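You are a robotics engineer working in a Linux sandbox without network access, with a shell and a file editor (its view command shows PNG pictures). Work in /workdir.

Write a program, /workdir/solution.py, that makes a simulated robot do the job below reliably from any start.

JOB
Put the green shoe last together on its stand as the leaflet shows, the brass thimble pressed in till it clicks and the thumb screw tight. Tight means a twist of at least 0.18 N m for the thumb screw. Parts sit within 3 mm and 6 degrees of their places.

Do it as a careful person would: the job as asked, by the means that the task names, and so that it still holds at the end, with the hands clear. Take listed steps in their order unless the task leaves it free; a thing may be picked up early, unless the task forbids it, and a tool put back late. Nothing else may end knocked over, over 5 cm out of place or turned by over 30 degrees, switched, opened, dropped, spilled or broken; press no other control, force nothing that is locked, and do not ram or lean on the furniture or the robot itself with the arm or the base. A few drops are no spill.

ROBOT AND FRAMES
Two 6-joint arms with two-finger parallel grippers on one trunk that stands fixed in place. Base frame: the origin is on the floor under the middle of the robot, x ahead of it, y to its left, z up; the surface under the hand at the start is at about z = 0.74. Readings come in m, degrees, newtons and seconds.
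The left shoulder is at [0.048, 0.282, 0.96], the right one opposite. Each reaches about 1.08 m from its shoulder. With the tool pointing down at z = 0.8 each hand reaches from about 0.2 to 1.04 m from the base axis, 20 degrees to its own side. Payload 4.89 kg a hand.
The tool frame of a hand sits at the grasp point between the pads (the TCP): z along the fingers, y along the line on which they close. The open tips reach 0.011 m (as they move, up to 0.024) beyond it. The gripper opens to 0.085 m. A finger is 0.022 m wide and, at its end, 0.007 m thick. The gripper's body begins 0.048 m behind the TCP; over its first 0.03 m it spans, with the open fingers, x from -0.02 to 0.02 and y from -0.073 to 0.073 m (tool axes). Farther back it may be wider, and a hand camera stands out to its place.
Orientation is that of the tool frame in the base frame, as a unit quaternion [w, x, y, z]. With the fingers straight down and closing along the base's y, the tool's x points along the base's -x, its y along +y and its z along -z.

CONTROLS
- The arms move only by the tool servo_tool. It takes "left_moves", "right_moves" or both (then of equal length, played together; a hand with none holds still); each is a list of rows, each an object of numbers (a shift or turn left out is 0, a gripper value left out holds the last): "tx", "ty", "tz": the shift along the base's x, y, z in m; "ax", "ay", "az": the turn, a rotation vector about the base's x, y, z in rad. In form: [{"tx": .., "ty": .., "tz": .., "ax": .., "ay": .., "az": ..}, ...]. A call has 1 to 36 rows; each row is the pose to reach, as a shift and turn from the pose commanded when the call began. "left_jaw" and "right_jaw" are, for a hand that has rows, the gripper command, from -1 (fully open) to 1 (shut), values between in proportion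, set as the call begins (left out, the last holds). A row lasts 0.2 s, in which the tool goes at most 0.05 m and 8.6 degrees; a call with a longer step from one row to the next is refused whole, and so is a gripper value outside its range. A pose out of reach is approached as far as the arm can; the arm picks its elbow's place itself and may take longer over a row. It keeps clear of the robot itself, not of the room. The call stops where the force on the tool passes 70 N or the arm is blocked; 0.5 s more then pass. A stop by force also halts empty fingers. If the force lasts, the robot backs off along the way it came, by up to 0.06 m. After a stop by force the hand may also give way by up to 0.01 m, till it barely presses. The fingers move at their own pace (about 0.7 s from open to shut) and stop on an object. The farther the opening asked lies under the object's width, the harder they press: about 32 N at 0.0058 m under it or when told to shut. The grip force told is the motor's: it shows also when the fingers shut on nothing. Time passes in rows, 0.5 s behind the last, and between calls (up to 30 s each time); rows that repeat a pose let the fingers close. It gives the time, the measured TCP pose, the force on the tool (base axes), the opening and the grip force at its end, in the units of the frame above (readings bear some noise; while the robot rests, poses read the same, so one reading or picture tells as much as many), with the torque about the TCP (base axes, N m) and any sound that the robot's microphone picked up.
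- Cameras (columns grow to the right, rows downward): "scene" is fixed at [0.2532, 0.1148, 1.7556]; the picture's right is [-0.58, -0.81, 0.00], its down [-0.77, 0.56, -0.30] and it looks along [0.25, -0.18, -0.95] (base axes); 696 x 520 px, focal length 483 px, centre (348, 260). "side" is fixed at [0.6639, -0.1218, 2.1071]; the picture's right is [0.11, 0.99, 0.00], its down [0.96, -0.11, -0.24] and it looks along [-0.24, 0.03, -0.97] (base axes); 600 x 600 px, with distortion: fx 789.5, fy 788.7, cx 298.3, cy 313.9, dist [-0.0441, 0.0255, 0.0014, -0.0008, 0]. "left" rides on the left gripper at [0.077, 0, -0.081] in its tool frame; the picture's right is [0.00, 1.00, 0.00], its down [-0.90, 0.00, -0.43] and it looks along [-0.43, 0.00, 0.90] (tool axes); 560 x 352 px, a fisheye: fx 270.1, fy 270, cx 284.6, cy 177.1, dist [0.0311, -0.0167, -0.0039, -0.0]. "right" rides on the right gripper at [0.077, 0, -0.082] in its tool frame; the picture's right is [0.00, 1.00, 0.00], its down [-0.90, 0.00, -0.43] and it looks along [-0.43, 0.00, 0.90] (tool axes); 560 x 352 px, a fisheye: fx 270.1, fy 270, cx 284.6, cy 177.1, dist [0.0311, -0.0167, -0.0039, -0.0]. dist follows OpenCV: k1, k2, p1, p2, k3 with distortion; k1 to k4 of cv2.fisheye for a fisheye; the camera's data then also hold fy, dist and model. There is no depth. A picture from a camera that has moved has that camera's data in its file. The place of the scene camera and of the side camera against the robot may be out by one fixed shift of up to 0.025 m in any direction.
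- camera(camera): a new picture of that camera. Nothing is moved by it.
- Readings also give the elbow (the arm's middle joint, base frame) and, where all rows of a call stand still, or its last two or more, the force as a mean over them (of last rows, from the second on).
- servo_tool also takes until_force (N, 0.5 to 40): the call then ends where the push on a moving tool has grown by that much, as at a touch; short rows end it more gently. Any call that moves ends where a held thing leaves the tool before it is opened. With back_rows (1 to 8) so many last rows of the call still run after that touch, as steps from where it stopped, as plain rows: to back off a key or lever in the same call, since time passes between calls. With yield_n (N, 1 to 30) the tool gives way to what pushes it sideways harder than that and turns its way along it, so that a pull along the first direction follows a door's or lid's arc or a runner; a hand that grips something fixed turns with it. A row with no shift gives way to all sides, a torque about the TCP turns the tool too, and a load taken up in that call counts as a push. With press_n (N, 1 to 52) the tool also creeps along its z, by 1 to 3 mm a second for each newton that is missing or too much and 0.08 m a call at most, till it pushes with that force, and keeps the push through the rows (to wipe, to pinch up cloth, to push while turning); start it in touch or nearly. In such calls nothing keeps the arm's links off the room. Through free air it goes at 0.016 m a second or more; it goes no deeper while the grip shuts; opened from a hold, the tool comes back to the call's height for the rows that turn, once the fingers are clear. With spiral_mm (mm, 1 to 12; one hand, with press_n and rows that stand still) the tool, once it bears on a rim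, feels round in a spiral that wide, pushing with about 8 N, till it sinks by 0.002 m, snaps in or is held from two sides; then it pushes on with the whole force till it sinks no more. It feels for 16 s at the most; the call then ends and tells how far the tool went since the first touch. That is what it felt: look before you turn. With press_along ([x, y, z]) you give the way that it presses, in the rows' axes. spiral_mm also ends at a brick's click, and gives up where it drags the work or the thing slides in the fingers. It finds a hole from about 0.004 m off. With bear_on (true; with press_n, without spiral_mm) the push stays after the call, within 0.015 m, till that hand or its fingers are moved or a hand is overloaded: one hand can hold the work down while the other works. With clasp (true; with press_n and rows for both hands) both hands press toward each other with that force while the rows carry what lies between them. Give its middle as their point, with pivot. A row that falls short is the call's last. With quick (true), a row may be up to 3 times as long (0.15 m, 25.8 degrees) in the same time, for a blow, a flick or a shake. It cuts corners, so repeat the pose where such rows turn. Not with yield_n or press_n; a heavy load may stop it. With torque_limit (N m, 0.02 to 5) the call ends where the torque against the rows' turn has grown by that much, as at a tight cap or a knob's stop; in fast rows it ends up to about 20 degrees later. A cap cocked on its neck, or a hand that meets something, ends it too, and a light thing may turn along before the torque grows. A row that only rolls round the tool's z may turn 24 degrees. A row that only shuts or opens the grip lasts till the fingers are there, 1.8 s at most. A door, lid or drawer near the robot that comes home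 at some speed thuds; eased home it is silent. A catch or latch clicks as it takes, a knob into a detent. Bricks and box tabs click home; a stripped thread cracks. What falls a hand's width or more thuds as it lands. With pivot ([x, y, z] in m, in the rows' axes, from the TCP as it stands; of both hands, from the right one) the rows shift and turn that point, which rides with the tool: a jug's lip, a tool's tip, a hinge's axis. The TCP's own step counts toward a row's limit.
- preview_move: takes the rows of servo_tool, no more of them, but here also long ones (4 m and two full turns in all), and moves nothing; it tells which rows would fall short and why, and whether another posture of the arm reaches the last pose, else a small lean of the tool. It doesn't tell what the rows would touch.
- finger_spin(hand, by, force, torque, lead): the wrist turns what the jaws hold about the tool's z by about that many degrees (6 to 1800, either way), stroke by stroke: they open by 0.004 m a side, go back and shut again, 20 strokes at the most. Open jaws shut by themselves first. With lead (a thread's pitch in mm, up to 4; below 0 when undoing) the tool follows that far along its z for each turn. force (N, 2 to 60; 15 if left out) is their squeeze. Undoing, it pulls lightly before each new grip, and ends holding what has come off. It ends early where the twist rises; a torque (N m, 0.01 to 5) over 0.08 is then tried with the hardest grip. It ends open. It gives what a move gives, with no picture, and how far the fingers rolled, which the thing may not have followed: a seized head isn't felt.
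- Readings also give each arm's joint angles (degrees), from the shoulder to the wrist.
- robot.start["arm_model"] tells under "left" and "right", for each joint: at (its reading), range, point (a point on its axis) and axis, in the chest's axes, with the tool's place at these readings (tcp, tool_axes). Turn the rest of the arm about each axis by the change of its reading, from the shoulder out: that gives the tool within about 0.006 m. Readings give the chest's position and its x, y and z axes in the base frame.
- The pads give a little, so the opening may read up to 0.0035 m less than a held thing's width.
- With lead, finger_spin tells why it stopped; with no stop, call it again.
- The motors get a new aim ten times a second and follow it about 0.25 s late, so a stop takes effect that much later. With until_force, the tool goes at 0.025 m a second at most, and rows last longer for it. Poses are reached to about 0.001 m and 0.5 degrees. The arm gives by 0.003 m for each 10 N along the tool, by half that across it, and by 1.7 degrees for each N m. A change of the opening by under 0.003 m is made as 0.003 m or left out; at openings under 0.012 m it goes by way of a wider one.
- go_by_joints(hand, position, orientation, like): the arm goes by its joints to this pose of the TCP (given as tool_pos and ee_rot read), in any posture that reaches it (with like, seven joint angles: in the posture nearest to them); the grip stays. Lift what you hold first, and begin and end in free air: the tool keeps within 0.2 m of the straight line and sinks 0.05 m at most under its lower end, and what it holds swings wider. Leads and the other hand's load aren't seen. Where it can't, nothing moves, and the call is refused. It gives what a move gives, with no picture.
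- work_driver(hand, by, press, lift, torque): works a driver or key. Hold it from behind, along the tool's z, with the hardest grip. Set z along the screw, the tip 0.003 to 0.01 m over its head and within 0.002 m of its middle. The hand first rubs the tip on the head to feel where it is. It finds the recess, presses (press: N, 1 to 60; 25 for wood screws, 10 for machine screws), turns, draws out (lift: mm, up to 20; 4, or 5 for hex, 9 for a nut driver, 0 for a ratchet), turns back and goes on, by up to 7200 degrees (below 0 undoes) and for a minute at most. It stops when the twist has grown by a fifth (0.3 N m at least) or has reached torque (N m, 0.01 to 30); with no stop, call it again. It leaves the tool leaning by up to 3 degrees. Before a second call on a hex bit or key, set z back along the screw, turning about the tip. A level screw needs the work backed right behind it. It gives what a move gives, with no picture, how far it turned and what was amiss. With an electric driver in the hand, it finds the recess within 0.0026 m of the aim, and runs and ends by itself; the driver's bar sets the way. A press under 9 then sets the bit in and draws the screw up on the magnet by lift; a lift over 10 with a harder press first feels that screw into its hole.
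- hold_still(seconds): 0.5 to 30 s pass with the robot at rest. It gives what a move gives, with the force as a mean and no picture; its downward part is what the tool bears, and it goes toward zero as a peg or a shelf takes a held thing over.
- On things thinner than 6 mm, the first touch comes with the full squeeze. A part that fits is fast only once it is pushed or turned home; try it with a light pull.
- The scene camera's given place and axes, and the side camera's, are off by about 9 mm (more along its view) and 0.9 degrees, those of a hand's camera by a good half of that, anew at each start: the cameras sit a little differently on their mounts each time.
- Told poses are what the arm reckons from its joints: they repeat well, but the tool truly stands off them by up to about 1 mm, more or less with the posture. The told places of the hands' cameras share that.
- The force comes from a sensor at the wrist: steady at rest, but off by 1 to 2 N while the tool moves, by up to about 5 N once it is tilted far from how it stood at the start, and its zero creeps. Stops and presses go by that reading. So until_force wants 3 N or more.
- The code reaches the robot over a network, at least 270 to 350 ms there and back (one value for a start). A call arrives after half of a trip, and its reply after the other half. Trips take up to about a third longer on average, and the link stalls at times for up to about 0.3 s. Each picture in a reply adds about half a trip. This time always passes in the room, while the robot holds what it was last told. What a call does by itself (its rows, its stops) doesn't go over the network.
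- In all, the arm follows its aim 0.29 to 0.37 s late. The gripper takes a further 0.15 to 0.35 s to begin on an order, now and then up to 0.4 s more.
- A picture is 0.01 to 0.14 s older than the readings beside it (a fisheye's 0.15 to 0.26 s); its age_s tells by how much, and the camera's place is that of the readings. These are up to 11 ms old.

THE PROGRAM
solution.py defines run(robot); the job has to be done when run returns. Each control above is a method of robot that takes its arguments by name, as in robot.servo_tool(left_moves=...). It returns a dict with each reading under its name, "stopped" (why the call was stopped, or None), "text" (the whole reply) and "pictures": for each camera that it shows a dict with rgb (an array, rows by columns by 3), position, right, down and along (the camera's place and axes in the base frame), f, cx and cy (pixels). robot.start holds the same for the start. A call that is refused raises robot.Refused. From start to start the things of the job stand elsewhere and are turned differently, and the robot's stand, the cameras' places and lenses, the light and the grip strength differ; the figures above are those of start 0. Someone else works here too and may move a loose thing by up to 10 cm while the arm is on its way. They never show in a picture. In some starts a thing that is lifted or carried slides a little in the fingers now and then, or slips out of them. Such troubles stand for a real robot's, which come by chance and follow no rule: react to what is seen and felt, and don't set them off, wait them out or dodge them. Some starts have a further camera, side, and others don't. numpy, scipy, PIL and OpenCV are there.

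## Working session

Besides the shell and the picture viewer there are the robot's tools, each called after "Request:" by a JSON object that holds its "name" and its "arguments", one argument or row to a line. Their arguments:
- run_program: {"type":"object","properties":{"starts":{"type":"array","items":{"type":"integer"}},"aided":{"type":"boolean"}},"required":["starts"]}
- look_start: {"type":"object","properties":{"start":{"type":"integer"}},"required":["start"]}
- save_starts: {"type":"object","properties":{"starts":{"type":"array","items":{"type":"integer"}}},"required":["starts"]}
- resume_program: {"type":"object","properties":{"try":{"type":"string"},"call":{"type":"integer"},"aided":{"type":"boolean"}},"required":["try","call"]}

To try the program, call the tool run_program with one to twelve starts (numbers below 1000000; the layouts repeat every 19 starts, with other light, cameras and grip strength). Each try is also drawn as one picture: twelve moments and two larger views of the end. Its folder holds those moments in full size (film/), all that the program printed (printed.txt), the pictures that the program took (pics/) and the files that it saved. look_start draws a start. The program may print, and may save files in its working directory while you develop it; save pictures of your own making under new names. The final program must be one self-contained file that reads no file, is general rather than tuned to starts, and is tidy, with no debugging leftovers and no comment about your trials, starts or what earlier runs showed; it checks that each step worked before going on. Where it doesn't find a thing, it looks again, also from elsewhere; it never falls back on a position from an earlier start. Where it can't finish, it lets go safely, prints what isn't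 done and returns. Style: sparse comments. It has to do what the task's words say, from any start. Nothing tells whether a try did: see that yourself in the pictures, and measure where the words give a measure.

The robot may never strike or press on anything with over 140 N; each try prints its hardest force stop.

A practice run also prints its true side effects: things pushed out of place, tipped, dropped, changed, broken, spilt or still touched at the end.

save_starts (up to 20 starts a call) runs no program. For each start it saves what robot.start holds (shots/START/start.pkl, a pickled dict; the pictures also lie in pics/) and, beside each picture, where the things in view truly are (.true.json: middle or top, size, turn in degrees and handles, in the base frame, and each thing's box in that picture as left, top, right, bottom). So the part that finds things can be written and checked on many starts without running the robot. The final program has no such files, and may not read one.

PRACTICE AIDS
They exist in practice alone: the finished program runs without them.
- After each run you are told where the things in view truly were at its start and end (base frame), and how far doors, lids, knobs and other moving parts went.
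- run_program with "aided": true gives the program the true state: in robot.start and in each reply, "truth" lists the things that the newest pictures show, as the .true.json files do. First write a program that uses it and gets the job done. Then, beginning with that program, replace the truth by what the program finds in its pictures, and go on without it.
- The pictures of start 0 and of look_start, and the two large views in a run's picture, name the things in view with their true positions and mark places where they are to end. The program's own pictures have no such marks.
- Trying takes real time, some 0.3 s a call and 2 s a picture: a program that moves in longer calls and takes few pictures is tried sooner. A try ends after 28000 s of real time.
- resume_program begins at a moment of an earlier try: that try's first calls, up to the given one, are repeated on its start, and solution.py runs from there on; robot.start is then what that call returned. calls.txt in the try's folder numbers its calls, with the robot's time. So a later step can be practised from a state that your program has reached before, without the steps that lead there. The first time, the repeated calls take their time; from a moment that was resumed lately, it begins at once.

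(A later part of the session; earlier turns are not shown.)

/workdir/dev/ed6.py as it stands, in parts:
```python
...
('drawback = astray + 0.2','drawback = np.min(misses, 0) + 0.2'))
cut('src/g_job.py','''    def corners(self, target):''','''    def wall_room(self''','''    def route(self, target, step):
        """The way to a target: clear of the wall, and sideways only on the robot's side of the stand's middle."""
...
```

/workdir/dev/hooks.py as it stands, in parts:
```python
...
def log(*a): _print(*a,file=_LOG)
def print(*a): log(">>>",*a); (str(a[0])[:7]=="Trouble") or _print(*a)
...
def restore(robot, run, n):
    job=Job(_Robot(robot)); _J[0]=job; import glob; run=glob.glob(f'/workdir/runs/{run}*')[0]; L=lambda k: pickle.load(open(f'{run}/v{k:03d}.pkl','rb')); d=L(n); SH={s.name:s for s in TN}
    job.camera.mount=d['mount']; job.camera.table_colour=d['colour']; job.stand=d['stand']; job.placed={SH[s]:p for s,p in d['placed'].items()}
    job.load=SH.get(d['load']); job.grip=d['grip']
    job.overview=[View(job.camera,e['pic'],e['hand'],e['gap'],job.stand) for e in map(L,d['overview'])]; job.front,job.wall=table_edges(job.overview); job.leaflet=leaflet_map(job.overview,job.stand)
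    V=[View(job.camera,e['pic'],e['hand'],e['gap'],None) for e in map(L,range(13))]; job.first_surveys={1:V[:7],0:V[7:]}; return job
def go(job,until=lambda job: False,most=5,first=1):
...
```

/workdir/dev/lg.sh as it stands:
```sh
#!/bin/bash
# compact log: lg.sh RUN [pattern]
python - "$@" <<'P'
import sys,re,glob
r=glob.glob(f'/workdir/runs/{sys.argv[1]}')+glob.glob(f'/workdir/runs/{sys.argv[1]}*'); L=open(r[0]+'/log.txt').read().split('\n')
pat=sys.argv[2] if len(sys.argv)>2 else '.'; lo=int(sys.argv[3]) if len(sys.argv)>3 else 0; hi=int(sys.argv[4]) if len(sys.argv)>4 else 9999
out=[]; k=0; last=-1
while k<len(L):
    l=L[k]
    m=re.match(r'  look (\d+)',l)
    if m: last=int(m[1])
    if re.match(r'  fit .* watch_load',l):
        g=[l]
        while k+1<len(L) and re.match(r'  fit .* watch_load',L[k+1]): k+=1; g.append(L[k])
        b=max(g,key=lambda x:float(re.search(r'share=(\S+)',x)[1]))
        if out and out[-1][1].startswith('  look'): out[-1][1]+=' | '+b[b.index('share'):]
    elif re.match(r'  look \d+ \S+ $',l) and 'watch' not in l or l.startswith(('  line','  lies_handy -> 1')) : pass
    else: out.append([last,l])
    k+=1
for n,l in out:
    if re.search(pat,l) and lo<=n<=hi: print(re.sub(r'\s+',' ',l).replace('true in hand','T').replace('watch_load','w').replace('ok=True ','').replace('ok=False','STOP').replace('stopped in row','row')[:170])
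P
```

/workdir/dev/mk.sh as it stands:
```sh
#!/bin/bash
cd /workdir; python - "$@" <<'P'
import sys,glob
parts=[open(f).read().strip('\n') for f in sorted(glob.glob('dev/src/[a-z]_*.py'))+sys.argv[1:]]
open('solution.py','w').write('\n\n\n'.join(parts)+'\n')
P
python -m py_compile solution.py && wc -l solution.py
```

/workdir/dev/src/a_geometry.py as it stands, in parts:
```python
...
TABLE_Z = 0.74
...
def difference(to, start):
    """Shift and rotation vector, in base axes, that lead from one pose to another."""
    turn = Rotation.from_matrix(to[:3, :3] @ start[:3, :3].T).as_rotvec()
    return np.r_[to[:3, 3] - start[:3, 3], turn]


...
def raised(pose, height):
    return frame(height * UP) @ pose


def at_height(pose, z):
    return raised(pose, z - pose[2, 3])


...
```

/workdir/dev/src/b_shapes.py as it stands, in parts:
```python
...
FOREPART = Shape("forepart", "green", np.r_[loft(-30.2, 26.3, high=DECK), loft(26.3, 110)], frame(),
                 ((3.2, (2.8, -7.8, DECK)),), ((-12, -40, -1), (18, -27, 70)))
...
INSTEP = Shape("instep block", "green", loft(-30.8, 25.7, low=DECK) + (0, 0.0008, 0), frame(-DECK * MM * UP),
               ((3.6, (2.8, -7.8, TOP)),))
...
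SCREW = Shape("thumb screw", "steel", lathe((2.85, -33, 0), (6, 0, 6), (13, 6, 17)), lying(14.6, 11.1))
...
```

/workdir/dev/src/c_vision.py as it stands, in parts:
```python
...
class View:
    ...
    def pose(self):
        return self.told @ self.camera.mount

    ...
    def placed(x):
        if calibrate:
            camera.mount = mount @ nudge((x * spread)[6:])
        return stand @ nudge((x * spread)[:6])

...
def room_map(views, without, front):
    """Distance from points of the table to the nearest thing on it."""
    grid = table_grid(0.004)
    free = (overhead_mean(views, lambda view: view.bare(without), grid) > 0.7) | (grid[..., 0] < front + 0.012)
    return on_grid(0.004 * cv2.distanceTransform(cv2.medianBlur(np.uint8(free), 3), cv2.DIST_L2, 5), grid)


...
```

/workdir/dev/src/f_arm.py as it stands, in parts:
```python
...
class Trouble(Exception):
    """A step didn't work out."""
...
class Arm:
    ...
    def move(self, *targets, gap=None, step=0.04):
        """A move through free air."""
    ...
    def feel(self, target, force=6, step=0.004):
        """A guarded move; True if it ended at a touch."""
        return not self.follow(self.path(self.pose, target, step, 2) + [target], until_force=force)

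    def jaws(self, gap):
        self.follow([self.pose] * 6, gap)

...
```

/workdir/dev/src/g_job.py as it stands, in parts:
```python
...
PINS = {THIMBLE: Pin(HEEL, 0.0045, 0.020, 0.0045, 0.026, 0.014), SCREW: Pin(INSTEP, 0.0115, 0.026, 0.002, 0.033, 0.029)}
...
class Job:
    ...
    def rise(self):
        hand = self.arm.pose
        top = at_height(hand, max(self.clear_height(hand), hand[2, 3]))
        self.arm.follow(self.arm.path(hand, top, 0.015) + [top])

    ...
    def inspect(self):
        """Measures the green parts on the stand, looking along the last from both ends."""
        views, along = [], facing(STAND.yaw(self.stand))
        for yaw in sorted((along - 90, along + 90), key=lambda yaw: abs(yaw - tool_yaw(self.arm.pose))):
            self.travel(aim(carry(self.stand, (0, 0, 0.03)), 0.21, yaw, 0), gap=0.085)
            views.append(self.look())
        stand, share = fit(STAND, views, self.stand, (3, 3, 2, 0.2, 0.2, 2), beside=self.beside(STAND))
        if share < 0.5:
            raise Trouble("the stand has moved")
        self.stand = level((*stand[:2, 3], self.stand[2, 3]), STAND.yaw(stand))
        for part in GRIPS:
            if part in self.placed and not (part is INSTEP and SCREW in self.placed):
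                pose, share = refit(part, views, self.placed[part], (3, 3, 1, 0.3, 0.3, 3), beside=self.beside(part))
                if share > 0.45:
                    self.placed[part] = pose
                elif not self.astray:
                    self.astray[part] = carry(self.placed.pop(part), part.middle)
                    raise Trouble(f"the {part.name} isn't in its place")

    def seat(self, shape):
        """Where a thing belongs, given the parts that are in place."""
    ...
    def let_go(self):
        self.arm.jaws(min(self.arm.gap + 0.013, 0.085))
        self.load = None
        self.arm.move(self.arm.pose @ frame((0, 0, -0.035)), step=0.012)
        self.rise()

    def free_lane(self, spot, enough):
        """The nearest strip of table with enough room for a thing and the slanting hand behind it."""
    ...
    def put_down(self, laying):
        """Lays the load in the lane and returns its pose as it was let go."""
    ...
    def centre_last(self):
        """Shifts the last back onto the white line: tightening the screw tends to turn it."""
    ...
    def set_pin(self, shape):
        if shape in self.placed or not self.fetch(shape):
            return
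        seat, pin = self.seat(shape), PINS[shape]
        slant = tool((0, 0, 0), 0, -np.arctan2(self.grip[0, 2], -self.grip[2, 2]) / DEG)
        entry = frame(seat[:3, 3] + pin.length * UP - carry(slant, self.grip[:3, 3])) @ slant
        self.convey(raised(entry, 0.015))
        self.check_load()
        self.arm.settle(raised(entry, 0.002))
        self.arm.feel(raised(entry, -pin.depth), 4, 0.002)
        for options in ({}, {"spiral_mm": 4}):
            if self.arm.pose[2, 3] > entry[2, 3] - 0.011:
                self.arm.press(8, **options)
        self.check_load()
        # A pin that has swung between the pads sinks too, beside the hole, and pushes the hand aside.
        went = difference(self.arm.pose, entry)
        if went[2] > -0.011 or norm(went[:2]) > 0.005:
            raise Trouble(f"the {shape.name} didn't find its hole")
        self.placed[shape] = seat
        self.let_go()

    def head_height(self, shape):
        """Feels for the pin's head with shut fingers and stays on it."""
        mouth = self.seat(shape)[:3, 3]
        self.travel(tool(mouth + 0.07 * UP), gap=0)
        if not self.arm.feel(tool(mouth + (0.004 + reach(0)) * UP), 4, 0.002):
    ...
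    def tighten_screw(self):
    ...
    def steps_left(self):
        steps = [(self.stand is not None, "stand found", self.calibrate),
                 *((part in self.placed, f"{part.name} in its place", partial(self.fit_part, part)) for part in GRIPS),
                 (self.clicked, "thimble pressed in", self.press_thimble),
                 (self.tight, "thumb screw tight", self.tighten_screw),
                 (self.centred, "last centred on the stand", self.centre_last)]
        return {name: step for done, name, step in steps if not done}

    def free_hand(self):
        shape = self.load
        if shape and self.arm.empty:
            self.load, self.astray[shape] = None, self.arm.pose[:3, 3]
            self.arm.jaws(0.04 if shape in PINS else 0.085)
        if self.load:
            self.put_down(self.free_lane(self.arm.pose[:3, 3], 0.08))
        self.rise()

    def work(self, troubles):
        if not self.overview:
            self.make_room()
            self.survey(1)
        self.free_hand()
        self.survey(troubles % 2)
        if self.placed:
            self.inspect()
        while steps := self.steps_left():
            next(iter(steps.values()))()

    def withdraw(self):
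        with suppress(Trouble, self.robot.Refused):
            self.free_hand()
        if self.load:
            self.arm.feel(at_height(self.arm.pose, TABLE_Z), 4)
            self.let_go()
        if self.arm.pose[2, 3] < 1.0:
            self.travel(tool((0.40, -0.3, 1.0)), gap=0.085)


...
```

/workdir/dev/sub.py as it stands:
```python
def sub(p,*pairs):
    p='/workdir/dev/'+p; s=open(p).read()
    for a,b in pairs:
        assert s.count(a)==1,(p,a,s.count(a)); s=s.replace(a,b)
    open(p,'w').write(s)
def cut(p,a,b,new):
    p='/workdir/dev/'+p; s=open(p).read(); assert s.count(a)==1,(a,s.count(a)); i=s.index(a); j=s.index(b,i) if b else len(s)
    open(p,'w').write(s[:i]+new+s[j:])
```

```bash
cd /workdir/runs; python - <<'E'
import glob,re,collections
c=collections.Counter()
for f in sorted(glob.glob('0[3-5]*/log.txt')):
    L=open(f).read().split('\n')
    for k,l in enumerate(L):
        if l.startswith('>>> Trouble') and ('lane from' in L[k-1] or 'put_down' in L[k-1]): c[(f[:3],re.sub(r'\d+','N',l[13:90]))]+=1
for k,v in c.items(): print(k,v)
E
cd ../dev; cat > /tmp/e.py <<'E'
from sub import sub,cut
sub('src/g_job.py',
('''        # A pin that has swung between the pads sinks too, beside the hole, and pushes the hand aside.
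        went = difference(self.arm.pose, entry)
        if went[2] > -0.011 or norm(went[:2]) > 0.005:
            raise Trouble(f"the {shape.name} didn't find its hole")
        self.placed[shape] = seat
        self.let_go()
''','''        went = difference(self.arm.pose, entry)
        if went[2] > -0.011:
            self.arm.move(raised(self.arm.pose, 0.02), step=0.005)
            raise Trouble(f"the {shape.name} didn't find its hole")
        self.placed[shape] = seat
        self.let_go()
        # Feeling round for the hole may have dragged the last along.
        if norm(went[:2]) > 0.003:
            self.inspect()
'''),
('''            if part in self.placed and not (part is INSTEP and SCREW in self.placed):
''','''            if part is INSTEP and self.placed.keys() >= {FOREPART, SCREW}:
                self.placed[part] = self.placed[FOREPART]
            elif part in self.placed:
'''),
('''        shape = self.load
        if shape and self.arm.empty:
            self.load, self.astray[shape] = None, self.arm.pose[:3, 3]
            self.arm.jaws(0.04 if shape in PINS else 0.085)
        if self.load:
            self.put_down(self.free_lane(self.arm.pose[:3, 3], 0.08))
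        self.rise()
''','''        """Lays the load on bare table or, failing that, sets it down where the hand is."""
        if self.load and not self.arm.empty:
            with suppress(Trouble, self.robot.Refused):
                self.put_down(self.free_lane(self.arm.pose[:3, 3], 0.08))
        if self.load:
            self.astray[self.load] = self.arm.pose[:3, 3]
            if self.arm.empty:
                self.arm.jaws(0.04 if self.load in PINS else 0.085)
            else:
                self.arm.feel(at_height(self.arm.pose, TABLE_Z), 4)
                self.let_go()
            self.load = None
        self.rise()
'''),
('''        with suppress(Trouble, self.robot.Refused):
            self.free_hand()
        if self.load:
            self.arm.feel(at_height(self.arm.pose, TABLE_Z), 4)
            self.let_go()
        if self.arm.pose''','''        self.free_hand()
        if self.arm.pose'''))
E
PYTHONPATH=. python /tmp/e.py; for s in 133 136 140; do echo $s; ./lg.sh 054_start$s 'FAKE|set_pin|head_height ->|>>>' | cut -c1-130 | sed 's/the right tool.*//' | head -40; done
```

```text
('032', "the hand can't reach its aim") 1
('039', 'the thimble slipped out of the fingers') 1
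('039', 'the hand was stopped: stopped in row N (right hand): the held thing left the ') 1
('041', 'the hand was stopped: stopped in row N (right hand): the held thing left the ') 1
('048', 'the hand was stopped: stopped in row N (right hand): the held thing left the') 2
('050', 'cycle done') 9
('054', 'the hand was stopped: stopped in row N (right hand): the held thing left the ') 1
('054', 'the hand was stopped: stopped in row N (right hand): the force on the tool p') 1
('054', 'the hand was stopped: stopped in row N (right hand): the force on the tool pa') 9
('054', 'the hand was stopped: stopped in row N (right hand): the held thing left the') 1
133
>>> Trouble: the hand was stopped: row 8 (right hand): the held thing left the tool; the commanded pose is now the measured one
>>> Trouble: the hand was stopped: row 8 (right hand): the held thing left the tool; the commanded pose is now the measured one
 FAKE swing thimble 12
 546s set_pin<press_thimble [4] STOP off=[ 0.1 -0.1 13.5] z=0.8560 F=[-0.6, 1.7, 0.5] gap=0.0207 
 548s set_pin<press_thimble [8] off=[-0.4 0.2 -0.3] z=0.8557 F=[-1.5, 0.4, 8.1] gap=0.0207 
 561s set_pin<press_thimble [8] spiral STOP off=[-1.1 -4.4 -8.6] z=0.8471 F=[0.2, 1.1, 1.6] gap=0.0204 
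>>> Trouble: the thimble didn't find its hole
 FAKE swing thimble -20
 692s set_pin<press_thimble [4] STOP off=[-0.2 -0.1 13.3] z=0.8641 F=[0.0, -0.2, 0.4] gap=0.0204 
 694s set_pin<press_thimble [8] off=[ 0.1 -0.1 -0.1] z=0.8640 F=[0.9, -0.8, 7.7] gap=0.0204 
 704s set_pin<press_thimble [8] spiral STOP off=[ 2.7 -0.1 -6.8] z=0.8572 F=[0.5, -0.2, 0.6] gap=0.0204 
>>> Trouble: the thimble didn't find its hole
>>> Trouble: the thimble slipped out of the fingers
 940s set_pin<press_thimble [4] STOP off=[ 0.4 0.6 12.8] z=0.8586 F=[0.0, 0.4, 0.6] gap=0.0204 
 943s set_pin<press_thimble [8] off=[-0.3 0. -0.2] z=0.8584 F=[-0.5, -0.7, 7.1] gap=0.0204 
 950s set_pin<press_thimble [8] spiral STOP off=[ 0.9 -1.9 -11.8] z=0.8466 F=[-1.1, -0.3, -0.4] gap=0.0204 
 head_height -> 0.0097
 FAKE swing thumb screw -12
 1051s set_pin<tighten_screw [4] STOP off=[-0.1 0.4 28.2] z=0.8788 F=[0.5, -0.7, -0.1] gap=0.0259 
 1054s set_pin<tighten_screw [8] off=[ 1. 0.2 -0.8] z=0.8780 F=[1.1, -1.3, 7.0] gap=0.0259 
 1062s set_pin<tighten_screw [8] spiral STOP off=[ -1.3 -1.1 -31.1] z=0.8469 F=[-0.4, -0.4, 1.0] gap=0.0255 
>>> Trouble: the thumb screw isn't in its hole
 FAKE swing thumb screw 20
 1218s set_pin<tighten_screw [4] STOP off=[1.1 0.3 0.8] z=0.8439 F=[0.3, 0.4, 0.8] gap=0.0252 
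>>> Trouble: the thumb screw isn't in its hole
 1455s set_pin<tighten_screw [4] STOP off=[0.6 0.3 0.8] z=0.8489 F=[-0.4, -0.1, 1.7] gap=0.0252 
 head_height -> 0.0213
 head_height -> 0.0183
 head_height -> 0.0155
 head_height -> 0.0152
>>> The last is put together.
136
 FAKE swing thimble -12
 382s set_pin<press_thimble [4] STOP off=[ 0.6 -0.1 11.6] z=0.8603 F=[0.1, 0.6, 1.8] gap=0.0208 
 384s set_pin<press_thimble [8] off=[ 0.2 -0.1 0. ] z=0.8603 F=[-0.5, -0.6, 7.8] gap=0.0208 
 391s set_pin<press_thimble [8] spiral STOP off=[ 2.3 -1.9 -6. ] z=0.8543 F=[-0.3, 0.3, 1.0] gap=0.0208 
>>> Trouble: the thimble didn't find its hole
 FAKE swing thimble 20
 532s set_pin<press_thimble [4] STOP off=[-0.7 -0.2 12.2] z=0.8524 F=[-0.9, 0.1, 2.7] gap=0.0203 
 534s set_pin<press_thimble [8] off=[-0.1 -0.1 -0.1] z=0.8523 F=[-0.3, -0.3, 7.2] gap=0.0203 
 544s set_pin<press_thimble [8] spiral STOP off=[-2.2 -2.2 -6.3] z=0.8460 F=[-0.7, 0.6, 2.7] gap=0.0203 
>>> Trouble: the thimble didn't find its hole
 head_height -> 0.0091
 FAKE swing thumb screw 12
 828s set_pin<tighten_screw [4] STOP off=[ 0.8 0.1 25.1] z=0.8699 F=[-0.3, 0.4, 1.4] gap=0.0252 
 830s set_pin<tighten_screw [8] off=[ 0.5 -0.2 -0.7] z=0.8692 F=[0.7, -0.2, 5.6] gap=0.0252 
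 838s set_pin<tighten_screw [8] spiral STOP off=[ 5.1 -0.6 -28. ] z=0.8412 F=[0.2, -0.5, 4.3] gap=0.0252 
>>> Trouble: the thumb screw didn't find its hole
 FAKE swing thumb screw -20
 966s set_pin<tighten_screw [4] STOP off=[ 0.5 -0.1 23.4] z=0.8744 F=[0.5, -0.3, 0.7] gap=0.0255 
 968s set_pin<tighten_screw [8] off=[-0.6 0.2 -5.9] z=0.8685 F=[-0.2, -0.7, 1.4] gap=0.0252 
>>> Trouble: the thumb screw isn't in its hole
 head_height -> 0.0206
 head_height -> 0.0177
 head_height -> 0.015
 head_height -> 0.0146
>>> The last is put together.
140
>>> Trouble: the hand was stopped: row 4 (right hand): the held thing left the tool; the commanded pose is now the measured one
 FAKE swing thimble -12
 476s set_pin<press_thimble [4] STOP off=[ 0.9 -0.4 12.3] z=0.8626 F=[2.0, -1.1, 0.9] gap=0.0208 
 478s set_pin<press_thimble [8] off=[-0.1 -0.1 -0.1] z=0.8625 F=[1.0, -2.6, 9.0] gap=0.0208 
 490s set_pin<press_thimble [8] spiral STOP off=[ 3.9 1.9 -8.5] z=0.8540 F=[1.8, -1.5, 2.1] gap=0.0208 
>>> Trouble: the thimble didn't find its hole
 FAKE swing thimble -20
 611s set_pin<press_thimble [4] STOP off=[ 0.2 0.8 13. ] z=0.8648 F=[1.4, -0.9, 1.0] gap=0.0213 
 613s set_pin<press_thimble [8] off=[ 0. 0. -0.1] z=0.8647 F=[2.9, -2.8, 8.7] gap=0.0213 
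 630s set_pin<press_thimble [8] spiral off=[ 3.9 -1.7 -4.8] z=0.8599 F=[6.6, -0.3, 7.1] gap=0.0205 
>>> Trouble: the thimble didn't find its hole
 760s set_pin<press_thimble [4] STOP off=[-0.1 -0.2 9.4] z=0.8560 F=[2.0, -1.4, 0.3] gap=0.0208 
 762s set_pin<press_thimble [8] off=[ 0.3 -0.1 -10.2] z=0.8458 F=[1.7, -1.5, 0.6] gap=0.0208 
 head_height -> 0.0093
 FAKE swing thumb screw -12
 863s set_pin<tighten_screw [4] STOP off=[ 0.3 0. 27.3] z=0.8795 F=[1.9, -0.8, 1.4] gap=0.0257 
 865s set_pin<tighten_screw [8] off=[ 0.1 0.1 -0.2] z=0.8793 F=[1.0, -1.5, 7.1] gap=0.0257 
 874s set_pin<tighten_screw [8] spiral STOP off=[ -7.2 -1.1 -31.6] z=0.8477 F=[1.2, -1.4, 1.8] gap=0.0251 
>>> Trouble: the thumb screw didn't find its hole
 FAKE swing thumb screw -20
 999s set_pin<tighten_screw [4] STOP off=[-0.8 -0. 22.8] z=0.8747 F=[1.4, -1.1, 0.5] gap=0.0251 
 1001s set_pin<tighten_screw [8] off=[-0.2 -0.2 -3.9] z=0.8708 F=[-0.1, -1.2, 2.5] gap=0.0251 
 1008s set_pin<tighten_screw [8] spiral STOP off=[ -1.8 -0.5 -23.5] z=0.8473 F=[1.1, -1.3, 1.7] gap=0.0251 
>>> Trouble: the thumb screw isn't in its hole
>>> Trouble: something is in the way to the thumb screw
>>> Trouble: the hand was stopped: row 19 (right hand): the held thing left the tool; the commanded pose is now the measured one
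 1366s set_pin<tighten_screw [4] STOP off=[ 0.2 -0. 28.3] z=0.8773 F=[2.1, -2.0, 0.5] gap=0.0257 
 1368s set_pin<tighten_screw [8] off=[ 0.5 -0.5 -0.3] z=0.8770 F=[1.5, -3.7, 7.0] gap=0.0257 
 1376s set_pin<tighten_screw [8] spiral STOP off=[ -6.9 -2.1 -30.4] z=0.8466 F=[0.8, -1.0, 1.8] gap=0.0251 
>>> Trouble: the thumb screw didn't find its hole
 1503s set_pin<tighten_screw [4] STOP off=[-0.1 0.2 1.2] z=0.8502 F=[1.1, -1.3, -0.1] gap=0.0251 
 head_height -> 0.0206
 head_height -> 0.0179
 head_height -> 0.0151
 head_height -> 0.0147
>>> The last is put together.
```

```bash
cd /workdir/dev; grep -E ' 12(0|1|2|3)[0-9]\.' ../runs/054_start130/calls.txt | head -12; grep -n 'look [0-9]' ../runs/054_start130/log.txt | tail -2 | cut -c1-100; python - <<'E'
import glob
print(sorted(glob.glob('/workdir/runs/054_start130/v*.pkl'))[-1])
E
```

```text
542 1202.4 s servo_tool
543 1204.1 s servo_tool
544 1205.7 s servo_tool
545 1207.3 s servo_tool
546 1208.9 s servo_tool
547 1211.1 s servo_tool
548 1230.5 s servo_tool
549 1230.8 s preview_move
550 1235.5 s servo_tool
551 1235.8 s preview_move
552 1237.3 s servo_tool
553 1237.7 s preview_move
194:  look 136 look_closely<close_look 
195:  look 137 look_closely<close_look 
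/workdir/runs/054_start130/v137.pkl
```

```bash
cd /workdir/dev; cat > r18.py <<'E'
def run(robot):
    job=restore(robot,'054_start130',137); job.clicked=True; job.room=room_map(job.overview,None,job.front)
    job.placed[SCREW]=job.seat(SCREW); job.let_go(); job.inspect()
    try: job.tighten_screw(); job.centre_last()
    except Trouble as t: print('T',t); go(job,lambda j: False,4,2)
    job.withdraw(); print(list(job.steps_left()))
E
./mk.sh dev/hooks.py dev/r18.py
```

```text
1740 solution.py
```

Request:
{"name": "resume_program", "arguments": {
  "try": "054_start130",
  "call": 548,
  "aided": true
}}

```text
start 130: the program ran to its end; ended at 1565 s after 65 calls; force stops 0; side effects: none; picture: runs/055_start130/film.png
truly, at the start (base frame, m): last stand middle [0.45, -0.103, 0.757], turned -176.0 degrees; last forepart middle [0.465, -0.474, 0.762], turned -138.0 degrees; last heel middle [0.306, -0.01, 0.77], turned -62.0 degrees; instep block middle [0.578, 0.009, 0.753], turned 61.0 degrees; last thimble middle [0.412, 0.064, 0.749], turned 117.0 degrees; thumb screw middle [0.557, -0.155, 0.749], turned -168.0 degrees; toe cap middle [0.532, 0.18, 0.757], turned -90.0 degrees; leaflet middle [0.734, -0.19, 0.873], turned -90.0 degrees; side panel middle [0.457, 0.136, 0.757], turned -90.0 degrees; side panel middle [0.457, 0.224, 0.757], turned 90.0 degrees; overlay board middle [0.445, 0.18, 0.748], turned -90.0 degrees; eyestay middle [0.4, 0.18, 0.757], turned 0.0 degrees; leaflet middle [0.734, 0.42, 0.873], turned -90.0 degrees; eyestay middle [0.35, 0.18, 0.757], turned 0.0 degrees; parts block middle [0.33, -0.19, 0.761], turned -90.0 degrees
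truly, at the end (base frame, m): last stand middle [0.45, -0.103, 0.757], turned -176.0 degrees; last forepart middle [0.455, -0.142, 0.78], turned -176.0 degrees; last heel middle [0.445, -0.039, 0.788], turned -176.0 degrees; instep block middle [0.449, -0.101, 0.804], turned -175.0 degrees; last thimble middle [0.446, -0.035, 0.81], turned -138.0 degrees; thumb screw middle [0.447, -0.095, 0.809], turned 105.0 degrees; parts block middle [0.33, -0.19, 0.761], turned -90.0 degrees; mesh vamp middle [0.44, 0.67, 0.759], turned -90.0 degrees; vamp rest middle [0.435, 0.67, 0.748], turned -90.0 degrees; stitching pallet middle [0.44, 0.42, 0.752], turned -90.0 degrees; clamp button middle [0.28, 0.36, 0.746], turned -90.0 degrees; leaflet middle [0.734, -0.19, 0.873], turned -90.0 degrees; leaflet middle [0.734, 0.42, 0.873], turned -90.0 degrees; side panel middle [0.457, 0.224, 0.757], turned 90.0 degrees
[]
```

```bash
cd /workdir/dev; ./lg.sh 055 | cut -c1-170 | head -40
```

```text
(no output)
```

```bash
cd /workdir/dev; cut -c1-170 ../runs/055_start130/log.txt | head -32; ./mk.sh; cd ..; awk 'length>120' solution.py | wc -l; python -m pyflakes solution.py 2>&1 | head; python - <<'E'
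import ast,re
s=open('/workdir/solution.py').read(); t=ast.parse(s)
names=[n.name for n in ast.walk(t) if isinstance(n,(ast.FunctionDef,ast.ClassDef))]+[x.id for n in t.body if isinstance(n,ast.Assign) for tg in n.targets for x in ast.walk(tg) if isinstance(x,ast.Name)]+[a.asname or a.name for n in t.body if isinstance(n,(ast.Import,ast.ImportFrom)) for a in n.names]
print([n for n in names if len(re.findall(r'\b'+n+r'\b',s))<2])
E
cat /tmp/chk.py
```

```text
  edges [ 0.22 -0.74]
  fit stand inspect share=0.99 change=[-0.2  0.1 -2.4 -0.   0.   0. ] on stand=[-0.2  0.1 -2.4 -0.   0.   0. ]
  fit forepart inspect share=0.89 change=[ 2.3 -1.6  0.1 -0.1 -0.1  3.6] on stand=[ 1.2  0.8  1.3 -0.9  0.2  0.7]
  fit heel inspect share=0.84 change=[ 6.7 -2.8  0.3 -0.   0.   1.5] on stand=[ 0.3 -2.   1.7 -0.5  0.2 -1.7]
  1262s head_height<g [4] ok=False off=[ 0.   0.5 17. ] z=0.8638 F=[-0.1, 0.2, 1.1] gap=0.0 
  head_height -> 0.021
  1269s close_on<pinch_head [] ok=True off=[0.1 0.8 0.4] z=0.8529 F=[-0.3, 1.3, 0.4] gap=0.0253 
  1335s spin [0.4458, -0.0964, 0.8508] fingers rolled: 1030.0 strokes: 7
  1348s head_height<g [4] ok=False off=[-0.2 -0.5 14. ] z=0.8608 F=[0.0, 0.3, 1.2] gap=0.0 
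  head_height -> 0.018
  1355s close_on<pinch_head [] ok=True off=[-0.1  0.5  0.2] z=0.8496 F=[0.1, 2.5, 1.0] gap=0.0255 
  1422s spin [0.4471, -0.0969, 0.8502] fingers rolled: 1030.0 strokes: 7
  1434s head_height<g [4] ok=False off=[-0.2  0.1 11.1] z=0.8579 F=[-0.1, 0.4, 1.3] gap=0.0 
  head_height -> 0.0151
  1441s close_on<pinch_head [] ok=True off=[0.  0.1 0.1] z=0.8471 F=[0.2, 1.7, 0.9] gap=0.026 
  1457s spin [0.4473, -0.0975, 0.8472] fingers rolled: 79.0 strokes: 3 stopped: the twist at the wrist rose to the torque asked for
  1470s head_height<g [4] ok=False off=[ 0.3 -0.2 11. ] z=0.8578 F=[0.4, 0.2, 1.2] gap=0.0 
  head_height -> 0.015
  fit stand inspect<centre_last share=0.98 change=[ 0.3  0.1 -2.3  0.   0.   0. ] on stand=[ 0.3  0.1 -2.3  0.   0.   0. ]
  fit forepart inspect<centre_last share=0.88 change=[-1.   1.9  0.2 -0.1  0.1 -0.8] on stand=[-0.1  2.6  1.5 -1.   0.2 -0.1]
  fit heel inspect<centre_last share=0.85 change=[0.1 3.5 0.  0.1 0.1 2.1] on stand=[ 0.2  1.5  1.7 -0.4  0.3  0.4]
  1503s close_on<centre_last [] ok=True off=[-0.1  0.   0.2] z=0.8019 F=[0.7, 0.8, 0.3] gap=0.0529 
  fit stand inspect<centre_last share=0.99 change=[-0.1 -0.1 -2.5  0.   0.   0. ] on stand=[-0.1 -0.1 -2.5  0.   0.   0. ]
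  fit forepart inspect<centre_last share=0.89 change=[-0.6  1.2  0.8 -0.1  0.  -0.4] on stand=[-0.5  1.3  0.8 -0.1  0.  -0.4]
  fit heel inspect<centre_last share=0.88 change=[-0.3 -0.6  0.1  0.1  0.1 -0.6] on stand=[-0.   1.1  1.7 -0.4  0.4 -0.3]
  1539s close_on<centre_last [] ok=True off=[-0.2  0.1  0.2] z=0.7995 F=[-0.2, 0.1, 0.6] gap=0.0531 
  fit stand inspect<centre_last share=1.00 change=[-0.2  0.  -2.4  0.   0.  -0. ] on stand=[-0.2  0.  -2.4  0.   0.  -0. ]
  fit forepart inspect<centre_last share=0.86 change=[-0.4 -0.3  1.3 -0.1 -0.  -0.4] on stand=[-0.2 -0.3  1.3 -0.1 -0.  -0.4]
  fit heel inspect<centre_last share=0.87 change=[-0.5 -1.2  0.1  0.   0.1 -0.5] on stand=[-0.4 -0.1  1.8 -0.4  0.6 -0.7]
>>> []
1620 solution.py
0
python3.13: No module named pyflakes
['run']
import numpy as np
D={130:[(.45,-.103,-176),(.455,-.143,-176),(.446,-.038,-175),(.448,-.101,-175),(.446,-.035),(.447,-.095)],
131:[(.525,-.09,-180),(.527,-.13,179),(.526,-.025,-180),(.524,-.088,180),(.526,-.022),(.523,-.082)],
132:[(.562,-.129,171),(.558,-.169,172),(.571,-.065,171),(.561,-.127,172),(.572,-.062),(.56,-.121)],
133:[(.543,-.076,170),(.539,-.115,170),(.555,-.012,170),(.542,-.073,171),(.556,-.009),(.542,-.067)],
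134:[(.475,-.09,-180),(.476,-.13,180),(.474,-.026,-180),(.473,-.089,180),(.475,-.023),(.472,-.082)],
135:[(.469,-.046,-177),(.473,-.086,-177),(.467,.018,-177),(.468,-.045,-177),(.467,.021),(.466,-.039)],
136:[(.565,-.12,-179),(.568,-.16,-179),(.563,-.056,-179),(.564,-.118,-179),(.564,-.053),(.562,-.112)],
137:[(.501,-.04,179),(.502,-.079,179),(.502,.025,179),(.499,-.037,179),(.503,.028),(.498,-.031)],
138:[(.563,-.067,-166),(.575,-.106,-166),(.547,-.006,-165),(.561,-.067,-165),(.547,-.003),(.559,-.061)],
139:[(.542,-.031,15),(.53,.007,15),(.559,-.094,15),(.544,-.032,15),(.559,-.097),(.547,-.038)],
140:[(.505,-.006,-170),(.514,-.046,-170),(.493,.057,-170),(.503,-.006,-170),(.493,.06),(.501,0)],
141:[(.542,-.053,179),(.543,-.093,179),(.543,.012,178),(.54,-.051,179),(.544,.015),(.539,-.045)]}
W=np.array([(-2,40),(0,-65),(1.5,-2),(-.2,-68),(2.8,-7.8)])
for k,(s,*p) in D.items():
    a=np.radians(s[2]);R=np.array([[np.cos(a),np.sin(a)],[-np.sin(a),np.cos(a)]])
    e=[np.linalg.norm(R@(np.array(q[:2])-s[:2])*1e3-w) for q,w in zip(p,W)]
    print(k,np.round(e,1))
```

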